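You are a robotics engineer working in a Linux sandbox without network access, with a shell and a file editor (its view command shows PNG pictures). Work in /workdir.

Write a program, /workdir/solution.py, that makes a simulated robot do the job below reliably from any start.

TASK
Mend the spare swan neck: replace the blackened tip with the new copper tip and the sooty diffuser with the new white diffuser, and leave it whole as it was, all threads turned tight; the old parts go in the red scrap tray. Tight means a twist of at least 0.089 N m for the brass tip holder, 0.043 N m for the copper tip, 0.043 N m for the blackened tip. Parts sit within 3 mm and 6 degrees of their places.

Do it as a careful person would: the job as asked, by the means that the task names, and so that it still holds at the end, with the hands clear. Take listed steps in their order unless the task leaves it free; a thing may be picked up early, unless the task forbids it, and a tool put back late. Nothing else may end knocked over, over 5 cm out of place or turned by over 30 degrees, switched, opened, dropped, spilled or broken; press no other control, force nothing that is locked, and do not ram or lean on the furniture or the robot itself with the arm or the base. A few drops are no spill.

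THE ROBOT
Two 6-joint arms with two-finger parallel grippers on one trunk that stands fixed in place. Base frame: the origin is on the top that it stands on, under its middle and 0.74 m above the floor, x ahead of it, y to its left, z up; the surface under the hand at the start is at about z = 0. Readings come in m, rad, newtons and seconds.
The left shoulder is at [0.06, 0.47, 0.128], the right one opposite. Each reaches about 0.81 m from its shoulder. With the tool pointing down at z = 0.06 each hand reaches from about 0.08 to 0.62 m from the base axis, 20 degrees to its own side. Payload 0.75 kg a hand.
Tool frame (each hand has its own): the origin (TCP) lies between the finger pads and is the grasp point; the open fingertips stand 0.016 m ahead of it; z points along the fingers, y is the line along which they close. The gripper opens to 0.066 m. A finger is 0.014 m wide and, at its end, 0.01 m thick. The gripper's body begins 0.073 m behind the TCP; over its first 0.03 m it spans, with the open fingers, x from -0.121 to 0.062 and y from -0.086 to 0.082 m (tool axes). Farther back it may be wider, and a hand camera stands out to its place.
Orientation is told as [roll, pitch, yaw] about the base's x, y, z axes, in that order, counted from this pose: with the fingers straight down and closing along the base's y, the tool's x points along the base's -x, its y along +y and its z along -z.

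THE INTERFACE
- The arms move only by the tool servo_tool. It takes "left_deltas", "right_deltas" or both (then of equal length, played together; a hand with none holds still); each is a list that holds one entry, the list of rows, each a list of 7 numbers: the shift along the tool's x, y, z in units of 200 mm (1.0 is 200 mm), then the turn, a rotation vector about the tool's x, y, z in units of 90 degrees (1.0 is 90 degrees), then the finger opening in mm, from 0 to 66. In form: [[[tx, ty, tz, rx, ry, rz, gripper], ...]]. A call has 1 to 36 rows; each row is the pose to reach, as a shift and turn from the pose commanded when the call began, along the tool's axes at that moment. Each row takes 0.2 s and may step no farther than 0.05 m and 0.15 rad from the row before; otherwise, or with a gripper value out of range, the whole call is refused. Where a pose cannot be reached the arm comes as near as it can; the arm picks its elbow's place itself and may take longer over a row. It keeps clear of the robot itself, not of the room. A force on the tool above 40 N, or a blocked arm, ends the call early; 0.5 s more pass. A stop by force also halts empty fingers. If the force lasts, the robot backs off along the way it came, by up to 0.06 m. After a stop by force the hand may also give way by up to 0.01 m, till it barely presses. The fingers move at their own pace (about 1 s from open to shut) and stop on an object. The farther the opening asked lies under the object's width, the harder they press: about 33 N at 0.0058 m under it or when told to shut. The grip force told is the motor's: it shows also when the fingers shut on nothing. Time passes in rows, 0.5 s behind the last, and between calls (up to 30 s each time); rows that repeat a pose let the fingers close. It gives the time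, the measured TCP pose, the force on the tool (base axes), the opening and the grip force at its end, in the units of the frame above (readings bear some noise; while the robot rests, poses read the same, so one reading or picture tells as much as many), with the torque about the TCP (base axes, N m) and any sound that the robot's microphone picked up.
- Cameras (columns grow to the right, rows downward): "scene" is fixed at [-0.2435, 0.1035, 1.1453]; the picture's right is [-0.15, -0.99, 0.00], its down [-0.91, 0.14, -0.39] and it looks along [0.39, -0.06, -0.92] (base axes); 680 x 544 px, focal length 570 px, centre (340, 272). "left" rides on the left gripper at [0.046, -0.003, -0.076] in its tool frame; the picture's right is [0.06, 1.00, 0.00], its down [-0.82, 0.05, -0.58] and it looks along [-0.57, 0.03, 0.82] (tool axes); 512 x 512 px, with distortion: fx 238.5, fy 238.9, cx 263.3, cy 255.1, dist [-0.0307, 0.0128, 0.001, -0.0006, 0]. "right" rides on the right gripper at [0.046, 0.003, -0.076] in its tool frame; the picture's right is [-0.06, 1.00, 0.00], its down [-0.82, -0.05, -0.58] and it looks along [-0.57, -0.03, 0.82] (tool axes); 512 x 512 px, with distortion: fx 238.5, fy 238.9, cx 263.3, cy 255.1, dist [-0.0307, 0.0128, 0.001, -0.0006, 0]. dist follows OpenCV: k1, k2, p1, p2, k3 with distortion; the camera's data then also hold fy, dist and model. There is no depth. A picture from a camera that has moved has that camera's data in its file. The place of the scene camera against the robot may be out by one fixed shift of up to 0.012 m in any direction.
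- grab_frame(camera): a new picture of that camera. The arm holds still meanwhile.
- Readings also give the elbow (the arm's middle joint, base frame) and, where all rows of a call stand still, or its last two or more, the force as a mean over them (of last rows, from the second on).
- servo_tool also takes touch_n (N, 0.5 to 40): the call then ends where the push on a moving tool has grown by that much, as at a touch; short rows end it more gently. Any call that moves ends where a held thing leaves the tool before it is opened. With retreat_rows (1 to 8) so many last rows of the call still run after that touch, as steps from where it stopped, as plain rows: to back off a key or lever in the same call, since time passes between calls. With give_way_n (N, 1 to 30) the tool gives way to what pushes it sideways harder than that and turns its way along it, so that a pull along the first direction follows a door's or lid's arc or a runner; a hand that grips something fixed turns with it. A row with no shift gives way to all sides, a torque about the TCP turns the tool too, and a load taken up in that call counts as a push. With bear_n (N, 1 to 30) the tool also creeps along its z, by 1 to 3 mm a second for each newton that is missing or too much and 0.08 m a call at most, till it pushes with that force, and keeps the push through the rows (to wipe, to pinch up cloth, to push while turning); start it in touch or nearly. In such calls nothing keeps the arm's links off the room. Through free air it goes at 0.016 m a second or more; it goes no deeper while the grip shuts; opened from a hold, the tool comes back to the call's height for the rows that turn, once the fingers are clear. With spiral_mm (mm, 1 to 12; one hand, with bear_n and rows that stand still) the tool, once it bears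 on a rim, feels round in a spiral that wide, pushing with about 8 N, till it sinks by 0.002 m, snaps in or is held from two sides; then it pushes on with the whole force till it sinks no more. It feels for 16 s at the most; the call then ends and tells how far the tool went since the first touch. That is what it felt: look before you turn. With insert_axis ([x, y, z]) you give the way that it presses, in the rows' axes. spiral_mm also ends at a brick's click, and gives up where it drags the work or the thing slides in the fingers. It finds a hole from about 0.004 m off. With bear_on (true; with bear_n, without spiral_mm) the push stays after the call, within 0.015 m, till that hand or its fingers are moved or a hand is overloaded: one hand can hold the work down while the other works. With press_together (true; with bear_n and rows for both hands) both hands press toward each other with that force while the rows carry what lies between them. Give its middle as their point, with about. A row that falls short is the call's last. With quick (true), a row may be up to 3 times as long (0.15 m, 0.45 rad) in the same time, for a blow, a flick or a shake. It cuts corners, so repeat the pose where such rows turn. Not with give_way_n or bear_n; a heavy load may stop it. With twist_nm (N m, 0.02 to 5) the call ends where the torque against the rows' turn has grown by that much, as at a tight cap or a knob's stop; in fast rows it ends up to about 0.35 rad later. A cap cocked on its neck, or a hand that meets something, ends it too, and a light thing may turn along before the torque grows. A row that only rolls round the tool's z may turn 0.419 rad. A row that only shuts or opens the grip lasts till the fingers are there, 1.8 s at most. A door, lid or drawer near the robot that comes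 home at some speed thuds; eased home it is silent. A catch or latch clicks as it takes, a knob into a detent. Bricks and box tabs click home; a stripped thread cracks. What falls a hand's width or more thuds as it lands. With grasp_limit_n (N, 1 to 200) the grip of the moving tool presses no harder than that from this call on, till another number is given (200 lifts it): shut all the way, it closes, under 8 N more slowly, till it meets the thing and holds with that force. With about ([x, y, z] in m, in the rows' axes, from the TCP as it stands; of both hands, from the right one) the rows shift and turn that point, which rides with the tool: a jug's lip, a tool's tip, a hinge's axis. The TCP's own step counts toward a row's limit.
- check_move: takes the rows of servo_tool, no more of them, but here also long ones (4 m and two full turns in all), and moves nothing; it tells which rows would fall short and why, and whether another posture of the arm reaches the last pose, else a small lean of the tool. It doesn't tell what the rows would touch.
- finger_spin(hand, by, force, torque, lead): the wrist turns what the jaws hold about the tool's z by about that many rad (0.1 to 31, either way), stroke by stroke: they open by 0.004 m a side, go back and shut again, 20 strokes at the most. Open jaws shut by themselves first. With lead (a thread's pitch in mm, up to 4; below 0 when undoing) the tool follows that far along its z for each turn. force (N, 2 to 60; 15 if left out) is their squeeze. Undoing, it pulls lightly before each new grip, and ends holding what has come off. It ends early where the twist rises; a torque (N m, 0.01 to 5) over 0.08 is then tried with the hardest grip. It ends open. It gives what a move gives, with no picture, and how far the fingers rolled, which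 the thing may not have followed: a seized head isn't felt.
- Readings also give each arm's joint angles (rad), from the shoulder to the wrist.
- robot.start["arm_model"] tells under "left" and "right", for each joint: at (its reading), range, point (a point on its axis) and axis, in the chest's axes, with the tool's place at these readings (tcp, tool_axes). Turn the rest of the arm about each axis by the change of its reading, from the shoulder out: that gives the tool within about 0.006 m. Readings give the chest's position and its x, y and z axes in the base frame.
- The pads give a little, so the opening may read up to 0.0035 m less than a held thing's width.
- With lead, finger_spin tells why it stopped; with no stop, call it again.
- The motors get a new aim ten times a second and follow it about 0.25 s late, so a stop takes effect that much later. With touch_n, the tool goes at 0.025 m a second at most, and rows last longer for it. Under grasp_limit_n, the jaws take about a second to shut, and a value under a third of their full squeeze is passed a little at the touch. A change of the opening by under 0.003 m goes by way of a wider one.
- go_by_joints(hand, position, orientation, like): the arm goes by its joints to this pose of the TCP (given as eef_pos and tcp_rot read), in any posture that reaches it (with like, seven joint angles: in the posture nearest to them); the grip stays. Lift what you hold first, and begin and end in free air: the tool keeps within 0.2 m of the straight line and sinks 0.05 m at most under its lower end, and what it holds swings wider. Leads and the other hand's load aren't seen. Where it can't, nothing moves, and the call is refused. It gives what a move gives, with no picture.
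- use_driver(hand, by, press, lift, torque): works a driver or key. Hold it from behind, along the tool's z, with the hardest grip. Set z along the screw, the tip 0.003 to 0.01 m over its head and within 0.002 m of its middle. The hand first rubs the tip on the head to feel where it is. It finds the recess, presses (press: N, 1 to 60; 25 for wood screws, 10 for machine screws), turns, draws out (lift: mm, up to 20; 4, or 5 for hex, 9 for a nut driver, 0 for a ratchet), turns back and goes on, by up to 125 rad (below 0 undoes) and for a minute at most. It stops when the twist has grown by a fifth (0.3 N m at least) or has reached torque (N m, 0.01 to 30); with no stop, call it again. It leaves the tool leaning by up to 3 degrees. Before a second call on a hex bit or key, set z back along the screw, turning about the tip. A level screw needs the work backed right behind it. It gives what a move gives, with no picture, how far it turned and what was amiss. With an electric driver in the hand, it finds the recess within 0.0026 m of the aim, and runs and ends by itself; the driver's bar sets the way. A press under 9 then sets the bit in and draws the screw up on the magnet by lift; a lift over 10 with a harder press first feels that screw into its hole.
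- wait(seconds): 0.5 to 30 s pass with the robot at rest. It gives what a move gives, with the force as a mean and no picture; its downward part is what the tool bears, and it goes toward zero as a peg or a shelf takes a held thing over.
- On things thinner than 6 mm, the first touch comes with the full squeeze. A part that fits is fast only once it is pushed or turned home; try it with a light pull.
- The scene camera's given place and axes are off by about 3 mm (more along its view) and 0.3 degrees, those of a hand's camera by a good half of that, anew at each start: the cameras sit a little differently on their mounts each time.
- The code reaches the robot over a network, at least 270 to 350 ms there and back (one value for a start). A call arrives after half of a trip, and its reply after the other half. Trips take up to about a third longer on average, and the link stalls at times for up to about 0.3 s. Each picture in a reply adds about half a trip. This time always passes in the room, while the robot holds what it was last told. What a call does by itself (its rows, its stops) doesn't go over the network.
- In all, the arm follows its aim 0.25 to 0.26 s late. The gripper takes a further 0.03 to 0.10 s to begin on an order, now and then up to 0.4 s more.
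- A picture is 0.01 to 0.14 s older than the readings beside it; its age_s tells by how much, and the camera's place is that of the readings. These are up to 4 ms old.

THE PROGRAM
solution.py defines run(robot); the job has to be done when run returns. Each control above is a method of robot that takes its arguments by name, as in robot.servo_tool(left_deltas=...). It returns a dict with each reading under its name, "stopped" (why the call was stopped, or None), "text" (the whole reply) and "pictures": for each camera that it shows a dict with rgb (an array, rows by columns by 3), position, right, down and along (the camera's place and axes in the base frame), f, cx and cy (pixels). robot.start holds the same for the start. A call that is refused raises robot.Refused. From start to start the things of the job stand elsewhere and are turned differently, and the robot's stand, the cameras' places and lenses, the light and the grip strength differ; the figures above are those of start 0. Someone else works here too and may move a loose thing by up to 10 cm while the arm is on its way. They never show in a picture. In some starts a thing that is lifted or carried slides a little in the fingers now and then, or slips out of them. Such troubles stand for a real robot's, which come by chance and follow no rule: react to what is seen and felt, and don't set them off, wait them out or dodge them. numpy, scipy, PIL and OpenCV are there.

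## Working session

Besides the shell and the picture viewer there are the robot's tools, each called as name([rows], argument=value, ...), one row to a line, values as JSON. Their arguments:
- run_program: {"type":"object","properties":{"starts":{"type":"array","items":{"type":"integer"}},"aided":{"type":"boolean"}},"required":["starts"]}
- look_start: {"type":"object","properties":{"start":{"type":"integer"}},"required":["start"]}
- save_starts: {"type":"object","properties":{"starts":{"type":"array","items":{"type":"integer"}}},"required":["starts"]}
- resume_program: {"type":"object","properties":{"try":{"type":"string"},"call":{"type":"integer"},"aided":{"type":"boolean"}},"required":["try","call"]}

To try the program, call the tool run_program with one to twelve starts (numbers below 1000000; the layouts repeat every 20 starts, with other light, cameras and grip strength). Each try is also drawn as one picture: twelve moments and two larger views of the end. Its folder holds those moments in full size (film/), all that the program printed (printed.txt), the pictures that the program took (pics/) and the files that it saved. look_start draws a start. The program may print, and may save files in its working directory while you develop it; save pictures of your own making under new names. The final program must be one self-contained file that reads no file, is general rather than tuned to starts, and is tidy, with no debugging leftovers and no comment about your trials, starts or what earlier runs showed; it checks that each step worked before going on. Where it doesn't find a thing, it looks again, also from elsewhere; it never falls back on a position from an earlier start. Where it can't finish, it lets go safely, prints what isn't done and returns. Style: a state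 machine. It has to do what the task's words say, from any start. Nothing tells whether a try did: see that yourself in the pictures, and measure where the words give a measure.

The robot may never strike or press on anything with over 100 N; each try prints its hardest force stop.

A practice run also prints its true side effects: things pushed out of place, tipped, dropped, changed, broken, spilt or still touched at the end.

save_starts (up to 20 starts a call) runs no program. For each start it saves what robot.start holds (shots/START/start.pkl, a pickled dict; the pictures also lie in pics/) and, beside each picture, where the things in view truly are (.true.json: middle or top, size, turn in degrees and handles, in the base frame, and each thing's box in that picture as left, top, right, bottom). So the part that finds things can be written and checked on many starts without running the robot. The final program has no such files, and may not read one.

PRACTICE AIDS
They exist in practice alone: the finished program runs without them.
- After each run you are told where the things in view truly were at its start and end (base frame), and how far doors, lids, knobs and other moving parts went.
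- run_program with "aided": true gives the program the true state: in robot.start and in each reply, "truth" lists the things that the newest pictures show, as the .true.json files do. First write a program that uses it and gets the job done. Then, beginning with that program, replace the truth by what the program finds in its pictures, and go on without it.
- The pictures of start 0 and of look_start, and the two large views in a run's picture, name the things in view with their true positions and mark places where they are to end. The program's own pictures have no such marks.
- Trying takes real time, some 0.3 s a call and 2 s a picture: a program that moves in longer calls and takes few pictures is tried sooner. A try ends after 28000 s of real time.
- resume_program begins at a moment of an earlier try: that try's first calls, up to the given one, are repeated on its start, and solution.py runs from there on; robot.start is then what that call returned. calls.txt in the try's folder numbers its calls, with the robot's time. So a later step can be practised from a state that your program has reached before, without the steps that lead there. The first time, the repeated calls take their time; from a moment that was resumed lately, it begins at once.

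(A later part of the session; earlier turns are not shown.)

```bash
cd /workdir; ls; wc -l src/*.py; cat src/h_job.py
```

```text
dev
pics
runs
shots
solution.py
src
start0
v
   96 src/a_geometry.py
  178 src/b_shapes.py
  265 src/c_view.py
   74 src/d_chain.py
  157 src/e_arm.py
   76 src/f_sight.py
  103 src/g_bench.py
  645 src/h_job.py
 1594 total
# --------------------------------------------------------------------------------------------- job

TRANSIT = .215  # fingertips and loads travel at this height, over everything that stands on the table
HOME = np.array([.3, -.4, .28])  # the hand is clear of everything here
OPEN = .066
PATIENCE = 12  # setbacks that one step may have
LOOKOUTS = [(.16, -.19, 1.3), (.23, -.15, 1.2), (.16, -.27, -1.3), (.25, -.36, .6), (.27, -.5, 0), (.2, -.08, -1.3),
            (.4, -.45, 1.5), (.4, -.45, -1.5), (.15, -.02, 0), (.2, -.6, 1.3)]
PARKING = np.array([[.27, -.42, 0], [.26, -.53, 0], [.38, -.42, 0], [.37, -.53, 0], [.4, -.625, 0]])
SLANT, SLANT_ROLL = .9, 1.3  # the lean and the roll at which a part that lies on the last of these spots is taken


class Job:
    """The state machine. Each state is a method that does one thing, checks it and returns the next state."""

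    def __init__(self, robot):
        self.robot, self.arm, self.bench = robot, Arm(robot), Bench()
        self.sight, bench = Sight(self.arm), self.bench
        self.plan = [(bench.shroud, self.park, 'take the shroud off'),
                     (bench.holder, self.secure, 'tighten the holder, so that it stays when the tip is undone'),
                     (bench.old_tip, self.scrap, 'scrap the blackened tip'),
                     (bench.holder, self.park, 'take the holder off'),
                     (bench.old_diffuser, self.scrap, 'scrap the sooty diffuser'),
                     (bench.new_diffuser, self.mount, 'fit the white diffuser'),
                     (bench.holder, self.mount, 'screw the holder on'),
                     (bench.new_tip, self.mount, 'screw the copper tip in'),
                     (bench.shroud, self.mount, 'push the shroud on')]
        self.part, self.goal, _ = self.plan[0]
        self.setbacks, self.grips = 0, []  # of the present step
        self.surveyed = False

    def run(self):
        state = self.survey
        while state:
            try:
                state = state()
            except (Trouble, self.robot.Refused, np.linalg.LinAlgError) as trouble:
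                print(f'{state.__name__}: {trouble}')
                if isinstance(trouble, Slipped):
                    self.let_slip()
                self.setbacks += 1
                state = self.recover if self.setbacks <= PATIENCE + 3 else None
        if self.plan:
            print('Not done:', '; '.join(words for _, _, words in self.plan))

    # ---- moves

    def transit_height(self):
        clear = max(TRANSIT, self.bench.summit() + .015) if self.surveyed else TRANSIT
        return clear + max(.016, self.part.place[2, 3] if self.part.site == HELD else 0)

    def above(self, point, height):
        """The point at this height that is the nearest within easy reach and clear of the screen."""
        shoulder, high = self.arm.chain.shoulder, height > .16
        outward = (np.maximum(point, [-1, -.6 if high else -1, 0]) - shoulder) * [1, 1, 0]
        reach = np.clip(norm(outward), .19, .5 if high else .65)
        return shoulder * [1, 1, 0] + unit(outward) * reach + UP * height

    def route(self, target):
        """The way to a target: up, across and down. A load stays low where the table is clear."""
        arm, height = self.arm, self.transit_height()
        start, end = arm.tool[:3, 3], arm.chain.true_pose(target)[:3, 3]
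        if norm((end - start)[:2]) < .02 and abs(target[5] - arm.joints[5]) < .3:
            return [target]
        if self.part.site == HELD and max(start[2], end[2]) < .1:
            low = max(start[2], end[2]) + .02
            way = [arm.offset(joints, self.above(point, low) - point)
                   for joints, point in ((arm.joints, start), (target, end))]
            if self.room_along([arm.joints, *way], arm.width) > .015 and arm.reaches(*way, target):
                return way + [target]
        way = [arm.stance(self.above(start, height), arm.joints[5])] if start[2] < height - .005 else []
        if end[2] < height - .005:
            way.append(arm.stance(self.above(end, height), target[5]))
        return way + [target]

    def travel(self, target):
        for joints in self.route(target):
            sinks = self.arm.chain.true_pose(joints)[2, 3] < self.arm.tool[2, 3] - .05
            self.arm.glide(joints, .012 if sinks and self.part.site == HELD else .028)

    def room_along(self, targets, opening):
        """The least room that the hand has on a way through these targets."""
        path = targets[:1] + [joints for leg in zip(targets, targets[1:]) for joints in self.arm.line(*leg, .02)]
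        return min(self.bench.room(self.arm.chain.true_pose(joints), opening, self.part) for joints in path)

    def lower(self, target, spare=.005):
        """Sinks slowly to a little beyond the target, so that it presses lightly on what it meets.
        Gives how far above the target it stands."""
        arm = self.arm
        arm.glide(arm.offset(target, -UP * spare), .001, touch_n=20)
        return arm.tool[2, 3] - arm.chain.true_pose(target)[2, 3]

    def set_down(self, target):
        """Sinks in small steps till the held part's foot holds the hand back."""
        arm, level = self.arm, self.arm.chain.true_pose(target)[2, 3]
        arm.settle(arm.offset(target, UP * .006), strict=False)
        for height in np.arange(.0045, -.007, -.0015):
            arm.glide(arm.offset(target, UP * height), touch_n=20)
            if arm.tool[2, 3] - level - height > .0022:
                break

    def upright_lean(self):
        """The lean of the fingers at which the held part is upright. One held end to end counts as lying across."""
        axis = self.part.place[:3, 2]
        return wrapped(np.arctan2(-axis[0], -axis[2]) - .7) + .7 if abs(axis[1]) < .7 else np.pi / 2

    def carrying(self, point, roll, tipped=0.):
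        """The stance that has the held part's foot at a point, upright or tipped by an angle."""
        return self.arm.stance(point, roll, self.upright_lean() + tipped, self.part.place[:3, 3])

    def close(self):
        part, arm = self.part, self.arm
        arm.fingers(0)
        width = part.width_for(arm.tool)
        if not .75 * width < arm.width < width + .0028:
            raise Trouble(f'the fingers have not closed on the {part.name}')
        arm.least_width = .55 * arm.width

    def regrip(self, angle):
        """Takes the part anew with the wrist turned, and centred on the neck, which may have crept."""
        arm, part = self.arm, self.part
        arm.fingers(part.width + .02)
        arm.roll(angle, rate=.4)
        self.track_neck()
        target = arm.stance(self.bench.neck[:3, 3] + UP * (part.level + part.grip), arm.joints[5])
        if norm((arm.chain.true_pose(target) - arm.tool)[:2, 3]) > .0009:
            arm.settle(target)
        self.close()

    def let_go(self, site):
        part, arm = self.part, self.arm
        arm.relax()
        if part.site == HELD:
            part.place = arm.tool @ part.place
        part.site = site
        arm.fingers(arm.width + .02)

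    def let_slip(self):
        self.arm.least_width = 0.
        if self.part.site == HELD:
            self.part.site, self.part.place = LOST, self.arm.tool @ self.part.place

    def comes_away(self, height=.004):
        """Pulls lightly at the gripped part, and tells whether it follows."""
        arm = self.arm
        command, start = arm.command, arm.tool[2, 3]
        arm.glide(arm.offset(arm.joints, UP * height), .001)
        if arm.tool[2, 3] - start > .38 * height:
            return True
        arm.play([command] * 2)
        return False

    def tighten(self):
        """Turns the gripped part in small steps till it bears its twist. False where the wrist runs out first."""
        arm, part, twists = self.arm, self.part, [0.]
        while arm.joints[5] < 2.8:
            step = 0. if twists[-1] > part.twist else .05 if twists[-1] > .04 else .14
            arm.roll(step, -part.pitch * step / FULL_TURN, rate=.07)
            twists.append(arm.reply['right_wrist_torque'][2])
            if min(twists[-2:]) > part.twist or sum(twists[-10:]) / 10 > .8 * part.twist:
                return True
        return False

    def snap_home(self, seated):
        """Pushes the gripped shroud on, by small steps in the end, till it has snapped and sinks no more."""
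        arm = self.arm
        reports = arm.reply['text']
        arm.glide(arm.offset(seated, -UP * .003), .001, touch_n=30)
        for _ in range(12):
            reports, before = reports + arm.reply['text'], arm.tool[2, 3]
            arm.roll(0, -.0015)
            if 'snap' in reports + arm.reply['text'] and before - arm.tool[2, 3] < .0005:
                return
            if arm.reply['right_ft_force'][2] > 28:
                break
        raise Trouble('the shroud does not snap home')

    # ---- looks

    def look(self):
        """Takes a picture. A held part is measured in it, and then left out of account."""
        view, part = self.sight.look(), self.part
        if part.site == HELD:
            held = view.tool @ part.place
            slide = np.clip(part.shape.top + .01 - inv(part.place)[2, 3], .004, .03)  # as far as the pads still hold it
            guesses, best = [(held, .004, 0), (held @ pose(-UP * slide / 2), slide / 2, .1)], .4
            if self.setbacks and part.shape is not DIFFUSER:
                guesses.append((part.shape.upended(held), .004, .1))
            for guess, reach, doubt in guesses:
                place, share = locate([view], part.shape, guess, (.002, 0, reach))
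                if share - doubt > best:
                    part.place, best = inv(view.tool) @ place, share - doubt
            view.cover_shape(view.eye(view.tool @ part.place), part.shape)
        return view

    def look_from(self, point, roll=0., lean=0.):
        self.travel(self.arm.stance(point, roll, lean))
        return self.look()

    def lookouts(self):
        return (self.look_from(np.array([x, y, .27]), roll) for x, y, roll in LOOKOUTS)

    def seek(self, box, rough, views):
        """Finds a box near a place: in these views, or else from the lookouts, whose views are added."""
        reach, tilt = (.13, 0) if self.surveyed else (.22, .1)
        for view in itertools.chain(list(views), self.lookouts()):
            if view not in views:
                views.append(view)
            place = spot_box(view, box, rough * [1, 1, 0], reach, tilt)
            if place is not None:
                return place
        raise Trouble('the neck, the board or the tray is not to be seen')

    def find_neck(self, roll, height):
        """Looks down on the neck from this height, and seeks it anew if its plate is not where it was."""
        bench = self.bench
        for _ in range(3):
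            view = self.look_from(bench.neck[:3, 3] * [1, 1, 0] + UP * height, roll)
            plate, share = refit_box(view, PLATE, bench.neck)
            if share > .6:
                bench.neck = plate
                return view
            bench.neck = self.seek(PLATE, bench.neck[:3, 3], [view])
        raise Trouble('the neck is not to be seen')

    def track_neck(self):
        """Measures the place of the neck's axis from close by."""
        view, bench = self.look(), self.bench
        place, share = locate([view], bench.stack(), bench.neck, (.006, .006, 0))
        plate, plate_share = refit_box(view, PLATE, place)
        if share < .33 or plate_share < .5 or norm((plate - place)[:3, 3]) > .0028:
            raise Trouble('the neck has moved')
        bench.neck = pose(place[:3, 3], plate[:3, :3])

    def shows_on_neck(self):
        """Looks from two sides whether the part is on the neck, and measures its pose there. The shroud
        leans where it is not pushed home."""
        part, bench = self.part, self.bench
        views = [self.find_neck(roll, part.entry + part.shape.top + .025) for roll in (1.2, -1.2)]
        middle, half = (part.entry + part.seat) / 2, (part.entry - part.seat) / 2
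        leans = span(.05 * (part is bench.shroud), .05)
        fits = [locate(views, part.shape, bench.neck @ nudge([0, 0, middle, x, y, 0]), (.002, .002, half + .003),
                       leans.max() / 2) for x, y in grid(leans, leans)]
        place, share = max(fits, key=lambda result: result[1])
        if share > .55:
            part.place, part.level = place, place[2, 3] - bench.neck[2, 3]
        return share > .55

    def look_at_tray(self):
        """Finds the tray, and measures how much of its floor is covered."""
        tray = self.bench.tray[:3, 3]
        point = np.array([np.clip(tray[0] + .03, .2, .24), min(tray[1] - .15, .03), .25])
        views = [self.look_from(point, self.arm.azimuth(point) - bearing(tray - point), .6)]
        self.bench.tray = self.seek(TRAY, tray, views)
        return covered_area(views[-1], self.bench.tray)

    def has_reached_tray(self):
        area = self.look_at_tray()
        grown, self.bench.scrap_area = area - self.bench.scrap_area, area
        return grown > .0001

    def candidates(self, part, view, postures):
        """Poses at which a picture seems to show a loose part, the likeliest first."""
        bench = self.bench
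        board = spot_box(view, BOARD, bench.board[:3, 3] * [1, 1, 0], .12)
        if board is not None and norm((board - bench.board)[:2, 3]) > .004:
            bench.board = pose(np.r_[board[:2, 3], bench.board[2, 3]], board[:3, :3])
        tiles = bench.tiles()
        found = [result for some in postures for result in scan(view, part.shape, part.colour, tiles, some)]
        return [place for place, share in sorted(found, key=lambda result: -result[1]) if share > .52]

    def outlooks(self, point):
        """Pairs of stances that look at a point from two sides: from over it, or else from farther inward."""
        arm, inward = self.arm, unit((HOME - point) * [1, 1, 0])
        for back, height, twist in grid([0, .07, .14], [.14, .19, .24, .28], [0, -1.5]):
            spot = self.above(point + back * inward, height)
            roll = wrapped(arm.azimuth(spot) - bearing(point - spot)) + twist / 3 if back else twist
            yield [arm.stance(spot, np.clip(roll, -1.9, 1.9) + side) for side in (1., -1.)]

    def confirm(self, place):
        """Looks closely at a place from two sides. Gives the part's pose and the share of its edges that show."""
        arm, part, views = self.arm, self.part, []
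        for stances in self.outlooks(apply(place, UP * part.shape.top / 2)):
            way = [*self.route(stances[0]), stances[1]]
            if self.room_along(way[-3:], OPEN) > .01 and arm.reaches(*way):
                break
        else:
            return place, 0.
        self.travel(stances[0])
< truncated lines 308-371 >
....5, .7, .88], span(.44, .22)) if shape is SHROUD else ([.3, .5, .7], span(.16, .16))
        for yaw, skew, share, lean, bank in grid([0, np.pi], span(.25, .25), shares, [-.55, -.3, 0, .3, .65], banks):
            cost = 5 + 20 * abs(skew) + 8 * abs(share - .5) + 5 * abs(lean) + .25 * abs(bank) / shape.radius
            yield cost, stance(share * shape.top, yaw + skew, lean, -height * np.tan(lean), bank)
        if shape is not SHROUD:
            for yaw, aside, lean in grid([-np.pi / 2, np.pi / 2], span(.003, .003), span(.6, .3)):
                cost = 12 + 1000 * abs(aside) + 5 * abs(lean)
                yield cost, stance(shape.top / 2, yaw, lean, aside - height * np.tan(lean))

    def choose_grip(self):
        """The best stance for taking the loose part that the arm reaches with some leeway toward its shoulder,
        one that hovers over it, and the fingers' opening. Grips that have been tried count as worse."""
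        arm, part, options = self.arm, self.part, []
        top = apply(part.place, part.shape.hull)[:, 2].max()
        for cost, grip in self.standing_grips() if stands(part.place) else self.lying_grips():
            tool = arm.chain.true_pose(grip)
            opening = part.width_for(tool) + .016
            room = self.bench.room(tool, opening, part)
            if room > -.005 and abs(grip[3]) < 1.3 and grip[4] > .2 and abs(grip[5]) < 3:
                cost += np.interp(room, [-.005, 0, .005], [50, 12, 0])
                cost += 4 * sum(norm(grip - old) < .1 for old in self.grips)
                options.append((cost, grip, top + .026 - tool[2, 3], opening))
        inward = .006 * unit((arm.chain.shoulder - part.place[:3, 3]) * [1, 1, 0])
        for _, grip, rise, opening in sorted(options, key=lambda option: option[0]):
            hover = arm.backed(grip, rise)
            way = [*self.route(hover), grip]
            nearer = [arm.offset(joints, inward) for joints in (grip, arm.backed(grip, rise / 2), hover)]
            if self.room_along(way[-3:], opening) > -.005 and arm.reaches(*way, *nearer):
                self.grips.append(grip)
                return grip, hover, opening
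        raise Trouble(f'the hand cannot get at the {part.name}')

    # ---- states

    def survey(self):
        """Calibrates the arm and finds everything that the job needs."""
        arm, sight, bench = self.arm, self.sight, self.bench
        arm.fingers(.012)
        narrow = next(self.lookouts())
        arm.fingers(OPEN)
        views = [self.look()]
        sight.find_mount([narrow, *views])
        sight.aim(views[0])
        neck = self.seek(PLATE, np.array([.2, -.1, 0]), views)
        board = self.seek(BOARD, np.array([.15, -.25, 0]), views)
        for place, height, roll, lean, back in ((neck, .26, 2.3, 0, 0), (neck, .26, 1.2, .3, .07), (neck, .26, 0, 0, 0),
                                                (neck, .26, -2.3, 0, 0), (neck, .26, -1.2, .3, .07),
                                                (neck, .25, 0, .4, .12), (board, .25, 0, -.3, -.07)):
            heading = turn(UP * (arm.azimuth(place[:3, 3]) - roll))[:, 0]
            views.append(self.look_from(self.above(place[:3, 3] - back * heading, height), roll, lean))
        low = .16 if norm((neck - board)[:2, 3]) > .14 else .25
        for roll in (1.5, -1.5):
            arm.glide(arm.stance(self.above(board[:3, 3], low), roll))
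            views.append(self.look())
        bench.neck, bench.board = sight.calibrate(views, neck, board)
        bench.leaflet = spot_leaflet(views)
        trays = [spot_box(view, TRAY, np.array([.15, .15, 0]), .15) for view in views]
        trays = [place for place in trays if place is not None] or [self.seek(TRAY, np.array([.15, .15, 0]), [])]
        bench.tray = min(trays, key=lambda place: sum(norm((place - other)[:2, 3]) for other in trays))
        for part in (bench.new_diffuser, bench.new_tip):
            found = (place for view in views[::-1] for place in self.candidates(part, view, [[np.eye(4)]]))
            part.place = next(found, bench.board)
        if BOARD.distance(apply(inv(bench.board), bench.new_tip.place[:3, 3])) < .02:
            self.plan.insert(0, (bench.new_tip, self.park, 'move the copper tip, which the board could knock over'))
        self.surveyed = True
        return self.take_up

    def find(self):
        """Finds the part whose turn it is."""
        part = self.part
        if self.setbacks > PATIENCE:
            return self.withdraw
        self.arm.fingers(.05)
        if part.site == LOST or part.site == ON_NECK and self.setbacks:
            if not self.bench.seat_is_taken(part) and self.shows_on_neck():
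                askew = part is self.bench.shroud and part.level > part.seat + .004
                part.site = LOOSE if askew else ON_NECK
                return self.grip_loose if askew else self.grip_mounted
            if part.site == LOST and self.goal == self.scrap and self.has_reached_tray():
                part.site = SCRAPPED
                return self.next_step
        if part.site == ON_NECK:
            return self.grip_mounted
        part.site, part.place = LOOSE, self.search()
        return self.grip_loose

    def grip_mounted(self):
        arm, part, bench = self.arm, self.part, self.bench
        self.find_neck(0, self.transit_height())
        roll = self.rolls(0 if self.goal == self.secure or not part.pitch else 2.4 if part.shape is TIP else 2.1)[0]
        arm.fingers(part.width + .022)
        arm.glide(arm.stance(bench.neck[:3, 3] * [1, 1, 0] + UP * (bench.summit() + .022), roll))
        self.track_neck()
        arm.settle(arm.stance(bench.neck[:3, 3] + UP * (part.level + part.grip), roll))
        self.close()
        return self.secure if self.goal == self.secure else self.unscrew if part.pitch else self.lift

    def grip_loose(self):
        arm, part = self.arm, self.part
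        grip, hover, opening = self.choose_grip()
        arm.fingers(opening)
        self.travel(hover)
        reach = (.004, .004, 0) if stands(part.place) else (0, .004, .004)
        place, share = locate([self.look()], part.shape, part.place, reach)
        if share < .4:
            raise Trouble(f'the {part.name} has moved')
        shift, part.place = (place - part.place)[:3, 3], place
        arm.settle(arm.offset(grip, shift), strict=False)
        self.close()
        return self.lift

    def secure(self):
        if not self.tighten():
            raise Trouble('the holder does not get tight')
        self.let_go(ON_NECK)
        return self.next_step

    def unscrew(self):
        arm, part = self.arm, self.part
        stroke = FULL_TURN * (3 / 4 if part.shape is TIP else 2 / 3)
        rise = part.pitch * stroke / FULL_TURN
        while part.level < part.entry + 3 * part.pitch:
            arm.roll(-stroke, rise)
            part.level += rise
            if part.level > part.entry + .3 * part.pitch and self.comes_away():
                return self.lift
            self.regrip(stroke)
        raise Trouble(f'the {part.name} does not come loose')

    def lift(self):
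        """Lifts the gripped part clear, and sees how it sits in the fingers."""
        arm, part, bench = self.arm, self.part, self.bench
        mounted, level = part.site == ON_NECK, bench.place(part)[2, 3]
        held = pose([0, 0, part.grip], FINGERS_DOWN) if mounted else inv(arm.tool) @ part.place
        part.site, part.place = HELD, held
        if abs(held[1, 2]) < .7:
            part.place = pose(held[:3, 3] * [1, 0, 1], turn([0, self.upright_lean(), 0]) @ FINGERS_DOWN)
        arm.rise(.014, .002)
        arm.rise(max(bench.summit() + .012 - (arm.tool @ part.place)[2, 3], .005) if mounted else .012)
        self.look()
        if (arm.tool @ part.place)[2, 3] < level + .005:
            self.let_go(LOST)
            raise Trouble(f'the {part.name} has stayed behind')
        return self.deliver

    def deliver(self):
        """A part that is to go on the neck but sits badly in the fingers is first put down and taken anew."""
        foot = self.part.place[:3, 3]
        askew = abs(self.upright_lean()) > .04 or abs(foot[0]) > .002 or not -.004 < foot[2] - self.part.grip < .007
        return self.park if askew and self.goal == self.mount else self.goal

    def park(self):
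        """Stands the held part on a free spot of the table. One that lies across the fingers is laid down
        the right way round to be taken at a slant; one that is upside down is first just laid down."""
        arm, part, bench, shape = self.arm, self.part, self.bench, self.part.shape
        spots, lean, roll, tipped = bench.ground(PARKING), self.upright_lean(), 0., 0.
        if abs(lean) > .8:
            tipped = min(-np.sign(lean) * np.pi / 2, SLANT - lean)
            spots = spots[-1:] + [0, -shape.top / 2, shape.radius * abs(np.sin(tipped)) - shape.top * np.cos(tipped)]
            roll = SLANT_ROLL if lean > 2 else wrapped(SLANT_ROLL + bearing(part.place[:3, 2] * [1, -1, 0]))
        spot = spots[np.minimum(bench.distance(spots), .08).argmax()]
        self.travel(self.carrying(spot + UP * .02, roll, tipped))
        if not arm.propped:  # or else the part has slid in the fingers and is down already
            self.look()
            self.set_down(self.carrying(spot, roll, tipped))
        self.let_go(LOOSE if tipped > -1.8 else LOST)
        arm.rise(apply(part.place, shape.hull)[:, 2].max() + .03 - arm.tool[2, 3])
        if tipped:
            self.setbacks += 1
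            return self.find
        place, share = locate([self.look()], shape, part.place, (.004, .004, 0))
        if share < .4:
            raise Trouble(f'the {part.name} does not stand where it was put')
        part.place = place
        return self.next_step if self.goal == self.park else self.find

    def scrap(self):
        """Lays the held part in the tray."""
        arm, part, bench = self.arm, self.part, self.bench
        bench.scrap_area = self.look_at_tray()
        along = bench.tray[:3, 0] * np.sign(bench.tray[1, 0])
        spot = bench.tray[:3, 3] + along * (.018 if part.shape is TIP else -.02) + UP * .004
        points = np.r_[apply(part.place, part.shape.hull), grid([-.007, .007], [0], [.016])]
        for lean, roll in grid([.5, .35, .65, .2, .8], [0, -.3, -.6]):
            down = arm.stance(spot, roll, lean, apply(part.place, UP * part.shape.top / 3))
            down = arm.offset(down, UP * (spot[2] - apply(arm.chain.true_pose(down), points)[:, 2].min()))
            over = arm.offset(down, UP * .12)
            room = self.room_along([arm.joints, over, arm.offset(down, UP * .04)], arm.width)
            if room > 0 and arm.reaches(over, down):
                break
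        else:
            raise Trouble('the tray is out of reach')
        back = arm.joints
        arm.glide(over)
        view = self.look()
        around = spot + grid(span(.02, .005), span(.02, .005), [0])
        if sample(view.mask(is_red), view.project(view.camera, around)).mean() < .6:
            arm.glide(back)
            raise Trouble('the tray has moved')
        arm.glide(arm.offset(down, UP * .012), .012)
        self.lower(down, .009)
        self.let_go(LOST)
        arm.glide(over)
        arm.glide(back)
        if not self.has_reached_tray():
            raise Trouble(f'the {part.name} does not show in the tray')
        part.site = SCRAPPED
        return self.next_step

    def mount(self):
        """Sets the held part on the neck."""
        arm, part, bench = self.arm, self.part, self.bench
        roll = -2.7 if part.pitch else 0.

        def at(level):
            return self.carrying(bench.neck[:3, 3] + UP * level, roll)

        self.find_neck(roll, self.transit_height())
        for level in [bench.summit() + .012] + [part.entry + .004] * (part is not bench.shroud):
            arm.settle(at(level), strict=False)
            self.track_neck()
        if self.deliver() != self.mount:
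            return self.park
        arm.settle(at(part.entry + .003), .004)
        part.level = part.entry if part.pitch else part.seat + .02 * (part is bench.shroud)
        if self.lower(at(part.level)) > .003:
            raise Trouble(f'the {part.name} does not go on')
        part.site = ON_NECK
        if part.pitch:
            return self.screw
        if part is bench.shroud:
            self.snap_home(at(part.seat))
        part.level = part.seat
        self.let_go(ON_NECK)
        return self.check

    def screw(self):
        arm, part = self.arm, self.part
        turned = 2.7 - arm.joints[5]
        arm.roll(turned, twist_nm=.12)
        arm.relax()
        if self.comes_away(.0018) and self.comes_away():
            part.site = HELD
            raise Trouble(f'the thread of the {part.name} has not caught')
        while turned < 6.5 * FULL_TURN:
            part.level = max(part.entry - part.pitch * turned / FULL_TURN, part.seat)
            self.regrip(-np.pi / 3 * np.floor((arm.joints[5] + 2.8) / (np.pi / 3)))
            start = arm.joints[5]
            quick = min(2.7 - start, 3.3 * FULL_TURN - turned)
            ran = quick <= 0 or arm.roll(quick, -part.pitch * quick / FULL_TURN, twist_nm=.12)
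            if (not ran or start + quick < 2.69) and self.tighten():
                self.let_go(ON_NECK)
                return self.check
            turned += arm.joints[5] - start
        raise Trouble(f'the {part.name} does not get tight')

    def check(self):
        """Measures whether the part is home, a second time where it seems not to be."""
        part = self.part
        if not any(self.shows_on_neck() and part.level - part.seat < .0017 for _ in range(2)):
            raise Trouble(f'the {part.name} is not home')
        part.level = part.seat
        return self.next_step

    def next_step(self):
        print('Done:', self.plan.pop(0)[2])
        return self.take_up if self.plan else self.withdraw

    def take_up(self):
        (self.part, self.goal, _), self.setbacks, self.grips = self.plan[0], 0, []
        return self.find

    def recover(self):
        """Gets the hand clear and takes the step up again. Every other time, and when giving up, a held
        part is first put down."""
        arm, part = self.arm, self.part
        arm.relax()
        if part.site != HELD:
            arm.fingers(min(max(arm.width, part.width) + .012, OPEN))
        arm.glide(arm.backed(arm.joints, .02) if self.setbacks % 2 else arm.offset(arm.joints, UP * .02), .004)
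        if arm.tool[2, 3] < .15:
            arm.glide(arm.offset(arm.joints, self.above(arm.tool[:3, 3], .15) - arm.tool[:3, 3]), .015)
        if part.site == HELD:
            return self.deliver if self.setbacks % 2 and self.setbacks <= PATIENCE else self.park
        return self.survey if not self.surveyed and self.setbacks <= PATIENCE else self.find

    def withdraw(self):
        self.arm.fingers(.05)
        self.travel(self.arm.stance(HOME))


def run(robot):
    Job(robot).run()
```

```bash
cd /workdir; sed -n 305,375p src/h_job.py; cat src/c_view.py
```

```text
                if all(norm((place - other)[:3, 3]) > .012 or place[:3, 2] @ other[:3, 2] < .8 for other in tried):
                    tried.append(place)
                    yield place

    def search(self):
        """The pose of the loose part. A doubtful find counts only where no better one turns up."""
        found, best = None, .53
        for place, share in map(self.confirm, self.sightings()):
            if share > .66:
                return place
            if share > best:
                found, best = place, share
        self.setbacks += 2
        if found is None:
            raise Trouble(f'the {self.part.name} is not to be seen')
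        return found

    # ---- grips

    def rolls(self, near):
        """Rolls of the hand for gripping the upright part, the nearest first. The holder is taken by its flats."""
        place, rolls = self.bench.place(self.part), span(2.7, .3)
        if self.part is self.bench.holder:
            flat = (self.arm.azimuth(place[:3, 3]) - bearing(place[:3, 0])) % (np.pi / 3)
            rolls = flat + np.arange(-3, 3) * np.pi / 3
        return sorted((roll for roll in rolls if abs(roll) < 2.85), key=lambda roll: abs(roll - near))

    def standing_grips(self):
        """Stances that take the standing part, each with its drawback."""
        part = self.part
        heights = part.grip + np.array([0, .006, .012] if part.shape is TIP else [0])
        for roll, lean, aside, height in grid(self.rolls(0), [0, -.2, -.35, -.5], [0, .0045, -.0045], heights):
            cost = abs(roll) * (1 - 30 * lean) - 20 * lean + 1500 * abs(aside) + 1000 * (height - part.grip)
            yield cost, self.arm.stance(apply(part.place, UP * (height - .011)), roll, lean, (aside, 0, .011))

    def lying_grips(self):
        """Stances that take the lying part: at a slant from its top end, or else from above or end to end."""
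        arm, part, shape = self.arm, self.part, self.part.shape
        height = .017 - shape.radius

        def stance(along, yaw, lean, ahead, bank=0.):
            yaw += bearing(part.place[:3, 2])
            lift = height + (shape.radius + .014) * abs(bank) + .006 * max(-lean, 0)
            point = apply(part.place, UP * along) + turn(UP * yaw) @ [ahead, 0, lift]
            return arm.stance(point, np.clip(wrapped(arm.azimuth(point) - yaw), -2.95, 2.95), lean, bank=bank)

        if self.goal != self.scrap:
            yield 0, stance(max(part.grip - .005, .026), np.pi, SLANT, 0)
        shares, banks = ([.1, .3, .5, .7, .88], span(.44, .22)) if shape is SHROUD else ([.3, .5, .7], span(.16, .16))
        for yaw, skew, share, lean, bank in grid([0, np.pi], span(.25, .25), shares, [-.55, -.3, 0, .3, .65], banks):
            cost = 5 + 20 * abs(skew) + 8 * abs(share - .5) + 5 * abs(lean) + .25 * abs(bank) / shape.radius
            yield cost, stance(share * shape.top, yaw + skew, lean, -height * np.tan(lean), bank)
        if shape is not SHROUD:
            for yaw, aside, lean in grid([-np.pi / 2, np.pi / 2], span(.003, .003), span(.6, .3)):
                cost = 12 + 1000 * abs(aside) + 5 * abs(lean)
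                yield cost, stance(shape.top / 2, yaw, lean, aside - height * np.tan(lean))

    def choose_grip(self):
        """The best stance for taking the loose part that the arm reaches with some leeway toward its shoulder,
        one that hovers over it, and the fingers' opening. Grips that have been tried count as worse."""
        arm, part, options = self.arm, self.part, []
        top = apply(part.place, part.shape.hull)[:, 2].max()
        for cost, grip in self.standing_grips() if stands(part.place) else self.lying_grips():
            tool = arm.chain.true_pose(grip)
            opening = part.width_for(tool) + .016
            room = self.bench.room(tool, opening, part)
            if room > -.005 and abs(grip[3]) < 1.3 and grip[4] > .2 and abs(grip[5]) < 3:
                cost += np.interp(room, [-.005, 0, .005], [50, 12, 0])
                cost += 4 * sum(norm(grip - old) < .1 for old in self.grips)
                options.append((cost, grip, top + .026 - tool[2, 3], opening))
        inward = .006 * unit((arm.chain.shoulder - part.place[:3, 3]) * [1, 1, 0])
# ---------------------------------------------------------------------------------------- pictures


def sample(image, pixels):
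    flat = np.asarray(pixels, np.float32).reshape(-1, 2)
    padded = np.resize(flat, (-(-len(flat) // 1024), 1024, 2))
    values = cv2.remap(image, padded, None, cv2.INTER_LINEAR)
    return values.reshape(-1, *image.shape[2:])[:len(flat)].reshape(pixels.shape[:-1] + image.shape[2:])


def camera_pose(picture):
    return pose(picture['position'], squared_up([picture['right'], picture['down'], picture['along']]))


def table_colour(colours):
    """The table is the coolest of the bright, plain surfaces in a picture."""
    bright = colours[colours.sum(1) >= np.percentile(colours.sum(1), 65)]
    plain = bright[bright.max(1) < np.minimum(1.35 * bright.min(1), 253)]
    plain = plain if len(plain) else bright
    warmth = plain[:, 0] / plain[:, 2]
    return np.median(plain[warmth < np.percentile(warmth, 20) + .02], 0)


class View:
    """One picture. Its methods take `eye`, the camera's pose in the frame of what is looked at."""

    def __init__(self, picture, joints, opening):
        self.joints, self.fingers = joints, Fingers(opening)
        self.tool = self.camera = None
        self.focal = np.array([picture['f'], picture.get('fy', picture['f'])])
        self.centre = np.array([picture['cx'], picture['cy']])
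        self.lens = np.array(picture.get('dist', np.zeros(5)), float)
        rgb = picture['rgb'].astype(np.float32) + 2
        rgb /= table_colour(cv2.resize(rgb, None, fx=.125, fy=.125, interpolation=cv2.INTER_AREA).reshape(-1, 3))
        self.rgb = rgb / np.maximum(rgb.mean(-1, keepdims=True) / 1.15, 1)  # the table reads 1; highlights are dimmed
        self.smooth = cv2.GaussianBlur(self.rgb, (0, 0), .9)
        self.clear = np.zeros(rgb.shape[:2], np.float32)
        self.clear[4:-4, 4:-4] = 1

    def eye(self, place):
        return inv(place) @ self.camera

    def cover(self, corners):
        """Leaves a polygon of the picture out of account."""
        covered = cv2.fillPoly(np.zeros(self.clear.shape, np.uint8), [corners.round().astype(np.int32)], 1)
        self.clear[cv2.dilate(covered, np.ones((7, 7))) > 0] = 0

    def cover_fingers(self, mount):
        for side, sign in zip(self.fingers.sides, (-1, 1)):
            outer, tip, heel, inner = self.project(mount, side)
            far = [self.centre[0] + sign * 2000, 900]
            self.cover(np.array([4 * outer - 3 * tip, tip, heel, 4 * inner - 3 * heel, far]))

    def cover_shape(self, eye, shape):
        pixels = self.project(eye, shape.hull)
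        self.cover(cv2.convexHull(np.float32(pixels))[:, 0])

    def mask(self, colour):
        return colour(*np.moveaxis(self.smooth, -1, 0)).astype(np.float32) * self.clear

    def project(self, eye, points):
        local = (points - eye[:3, 3]) @ eye[:3, :3]
        x, y = np.moveaxis(local[..., :2] / np.maximum(local[..., 2:], 1e-3), -1, 0).clip(-2, 2)
        k1, k2, p1, p2, k3 = self.lens
        r = x * x + y * y
        bulge = 1 + r * (k1 + r * (k2 + r * k3))
        bent = [x * bulge + 2 * p1 * x * y + p2 * (r + 2 * x * x),
                y * bulge + 2 * p2 * x * y + p1 * (r + 2 * y * y)]
        return np.stack(bent, -1) * self.focal + self.centre

    def outline(self, eye, shape):
        """The shape's edge points with their pixels and their outward normals in the picture."""
        points, tangents, outward = shape.edges(eye[:3, 3])
        pixels = self.project(eye, points)
        normals = unit(self.project(eye, points + 1e-4 * unit(tangents)) - pixels)[:, ::-1] * [1, -1]
        outward = self.project(eye, points + 1e-4 * outward) - pixels
        return points, pixels, normals * np.where((normals * outward).sum(1) < 0, -1, 1)[:, None]

    def step(self, inner, outer, tint):
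        """How strongly two colours differ: in the way that the tint asks for, or else in hue above all."""
        change = outer - inner
        if tint is None:
            change = 5 * change - 4.15 * change.mean(-1, keepdims=True)
            return norm(change, axis=-1) / (norm(outer + inner, axis=-1) / 2 + .3)
        return change @ unit(np.array(tint, np.float32))

    def support(self, eye, shape, shifts, width=1.3):
        """For each shift of the shape, how well its edges lie on edges of the picture (0 to 1)."""
        points, _, normals = self.outline(eye, shape)
        some = slice(None, None, len(points) // 90 + 1)
        pixels = self.project(eye, points[some] + shifts[:, None])
        inner, outer = (sample(self.smooth, pixels + normals[some] * side) for side in (-width, width))
        strength = self.step(inner, outer, shape.tint).clip(0)
        strength = strength / (strength + .12)
        if isinstance(shape, Fingers):
            return strength.mean(1)
        seen = sample(self.clear, pixels)
        return (strength * seen).sum(1) / np.maximum(seen.sum(1), .6 * seen.shape[1])

    def match(self, eye, shape, reach):
        """Pairs the shape's edge points with the nearest strong edges within `reach` pixels."""
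        points, pixels, normals = self.outline(eye, shape)
        offsets = span(reach + 2.5, .5)
        lines = sample(self.rgb, pixels[:, None] + normals[:, None] * offsets[:, None])
        rises = self.step(lines[:, 3:-7], lines[:, 7:-3], shape.tint)
        best = (rises * (1 - .3 * (offsets[5:-5] / reach) ** 2)).argmax(1)
        rows = np.arange(len(points))
        window = lines[rows[:, None], best[:, None] + np.arange(1, 10)]
        contrast = window[:, 6] - window[:, 2] if shape.tint is None else np.array([shape.tint])
        slope = (np.diff(window, axis=1) * contrast[:, None]).sum(2).clip(0) ** 2
        offset = offsets[best + 5] + slope @ np.arange(-1.75, 2, .5) / (slope.sum(1) + 1e-12)
        found = pixels + normals * offset[:, None]
        seen = (sample(self.clear, pixels) > .9) | isinstance(shape, Fingers)
        good = seen & (rises[rows, best] > .05)
        return Match(self, points[good], found[good], normals[good], max(seen.sum(), len(points) / 2, 1))


class Match:
    """Edge points of a shape, paired with edges in a picture."""

    def __init__(self, view, points, pixels, normals, sought):
        self.view, self.points, self.pixels, self.normals, self.sought = view, points, pixels, normals, sought

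    def errors(self, eye):
        return ((self.view.project(eye, self.points) - self.pixels) * self.normals).sum(1)

    def share(self, eye):
        """The share of the sought edge points that lie on an edge."""
        return (abs(self.errors(eye)) < .8).sum() / self.sought


def fit(views, shape, place, spread, reaches=(3, 2, 1.5), start=np.zeros(6)):
    """Moves a shape, by about `spread` at most, till its outline fits. Gives its pose and its matches."""
    x = start
    for reach in reaches:
        matches = [view.match(view.eye(place @ nudge(x)), shape, reach) for view in views]
        x = robust_fit(lambda y: np.concatenate([match.errors(match.view.eye(place @ nudge(y))) for match in matches]),
                       x, np.add(spread, 1e-6), rounds=3, scale=reach / 5)
    return place @ nudge(x), matches


def locate(views, shape, place, reach, tilt=0.):
    """Searches a box round a place for a shape. Gives its pose and the share of its edges that show there."""
    nearest = min(norm(view.eye(place)[:3, 3] - shape.top * UP) for view in views)
    pixel = nearest / views[0].focal[0]
    shifts = grid(*[span(half, 1.3 * pixel * size) for half, size in zip(reach, (1, 1, 1.5))])
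    scores = np.concatenate([sum(view.support(view.eye(place), shape, some) for view in views)
                             for some in np.array_split(shifts, len(shifts) // 2000 + 1)])
    spread = np.r_[np.divide(reach, 2), np.ones(2) * tilt, 0]
    place, matches = fit(views, shape, place, spread, start=np.r_[shifts[scores.argmax()], 0, 0, 0])
    return place, np.mean([match.share(match.view.eye(place)) for match in matches])


def scan(view, shape, colour, tiles, postures):
    """Searches a picture for a part in any of these postures. `tiles` are patches of points that it may
    rest on. Gives the likeliest poses, each with its share of edges."""
    mask, candidates = view.mask(colour), []
    middles = tiles[:, tiles.shape[1] // 2]
    seen = norm(middles - view.camera[:3, 3], axis=1) < .42
    for (tile, middle), posture in itertools.product(zip(tiles[seen], middles[seen]), postures):
        place = shifted(posture, middle)
        eye, shifts = view.eye(place), (tile - middle) @ place[:3, :3]
        inside, beside = (sample(mask, view.project(eye, shifts[:, None] + points)).mean(1)
                          for points in (shape.body, shape.flanks(eye[:3, 3])))
        likely = inside - .8 * beside > .35
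        if likely.any():
            scores = (inside - .8 * beside)[likely] * view.support(eye, shape, shifts[likely])
            candidates.append((scores.max(), place @ pose(shifts[likely][scores.argmax()])))
    candidates.sort(key=lambda candidate: -candidate[0])
    return [refine([view], shape, place, .003) for _, place in candidates[:5]]


def refine(views, shape, place, reach):
    """Locates a loose part near a place. A tip may perch on the board's edge, the holder may stand on its
    head, and a part that lies is tried both ways round."""
    depth = .004 if len(views) > 1 else .001
    if stands(place):
        perches = shape is TIP and len(views) > 1
        box = reach, reach, .016 if perches else 1.5 * depth
        ways = [place, shape.upended(place)] if shape is HOLDER else [place]
        return max((locate(views, shape, way, box, .05 * perches) for way in ways), key=lambda result: result[1])
    for box, swing in ((depth, reach, max(reach, shape.top / 5)), 0), ((depth / 2, .002, .004), .08):
        middle, axis = place @ pose(UP * shape.top / 2), place[:3, 2]
        ways = [middle @ pose(rotation=turn([way + yaw, 0, 0])) @ pose(-UP * shape.top / 2)
                for way, yaw in grid([0, np.pi], span(swing, .08))]
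        place, share = max((locate(views, shape, way, box, (.1, .02)) for way in ways),
                           key=lambda result: result[1] + .05 * (shape is HOLDER) * result[0][:3, 2] @ axis)
    return place, share


def box_candidates(view, box, around, reach, count=3):
    """The likeliest poses of a box on the table within `reach` of a place, from its colour."""
    cell, rim = .004, 27
    steps = span(reach + rim * cell, cell)
    cells = (grid(steps, steps, [box.middle[2]]) + around).reshape(len(steps), -1, 3)
    coloured = sample(view.mask(box.colour), view.project(view.camera, cells))
    cells = cells[rim:-rim, rim:-rim]
    offsets, half = grid(*[span(rim * cell, cell)] * 2, [0]), (box.high - box.low) / 2
    yaws, scores = np.radians(np.arange(0, 180, 6)), []
    for yaw in yaws:
        beyond = (abs(offsets @ turn(UP * yaw)) - half)[:, :2].max(1).reshape(2 * rim + 1, -1)
        inside, border = beyond < 0, (beyond > .003) & (beyond < .015)
        kernel = np.float32(inside / inside.sum() - border / border.sum())
        scores.append(cv2.matchTemplate(coloured, kernel, cv2.TM_CCORR))
    scores, found = np.array(scores), []
    while len(found) < count and scores.max() > .3:
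        yaw, row, column = np.unravel_index(scores.argmax(), scores.shape)
        found.append(pose(cells[row, column], turn(UP * yaws[yaw])) @ pose(-box.middle))
        scores[:, norm(cells - cells[row, column], axis=-1) < .06] = 0
    return found


def half_turned(box, place):
    return place @ pose(2 * box.middle * [1, 1, 0], turn(UP * np.pi))


def is_drawing(view, plate):
    """The leaflet has pictures of the plate. They have cream paper round them."""
    pixels = view.project(view.eye(plate), ROUND_PLATE)
    return sample(view.mask(is_warm), pixels).sum() > .27 * sample(view.clear, pixels).sum()


def spot_box(view, box, around, reach, tilt=0.):
    """The pose of a box in one picture, or None. `tilt` allows for a camera whose pose is only roughly known."""
    best, most = None, .53
    for place in box_candidates(view, box, around, reach):
        place, (match,) = fit([view], box, place, [.02, .02, tilt / 8, tilt, tilt, .2], (7, 5, 3, 2))
        share = match.share(view.eye(place))
        if share > most and not (box is PLATE and is_drawing(view, place)):
            best, most = place, share
    if box is PLATE and best is not None:
        blue = view.mask(is_blue)
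        ways = best, half_turned(box, best)
        return min(ways, key=lambda way: sample(blue, view.project(view.eye(way), ABOVE_PLATE)).mean())
    return best


def refit_box(view, box, place):
    """Follows a box that has shifted a little at most. Gives its pose and the share of its edges that show."""
    place, (match,) = fit([view], box, place, [.002, .002, 0, 0, 0, .1], (5, 3, 2))
    return place, match.share(view.eye(place))


def covered_area(view, tray):
    """How much of the tray's inside does not look red, in square metres."""
    cell = .001
    pixels = view.project(view.eye(tray), grid(span(.055, cell), span(.04, cell), [.016]))
    return (sample(view.clear, pixels) - sample(view.mask(is_red), pixels)).sum() * cell ** 2


def spot_leaflet(views):
    """The pose of the leaflet, which leans back behind the work, from where its cream paper ends."""
    foot, side = span(.2, .025), np.arange(.01, .1, .015)
    inside, outside = (np.r_[grid([0], foot, [margin]), grid([0], [margin - .212, .212 - margin], side)]
                       for margin in (.006, -.006))
    shifts, found = grid(np.arange(.25, .45, .005), span(.12, .008) - .06, [0]), []
    masks = [(view, view.mask(is_warm)) for view in views]
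    for yaw in span(.35, .035):
        rotation = turn(UP * yaw) @ turn([0, .56, 0])
        scores = sum(sign * sample(mask, view.project(view.camera, shifts[:, None] + points @ rotation.T)).mean(1)
                     for view, mask in masks for points, sign in ((inside, 1), (outside, -1)))
        found.append((scores.max(), pose(shifts[scores.argmax()], rotation)))
    return max(found, key=lambda result: result[0])[1]
```

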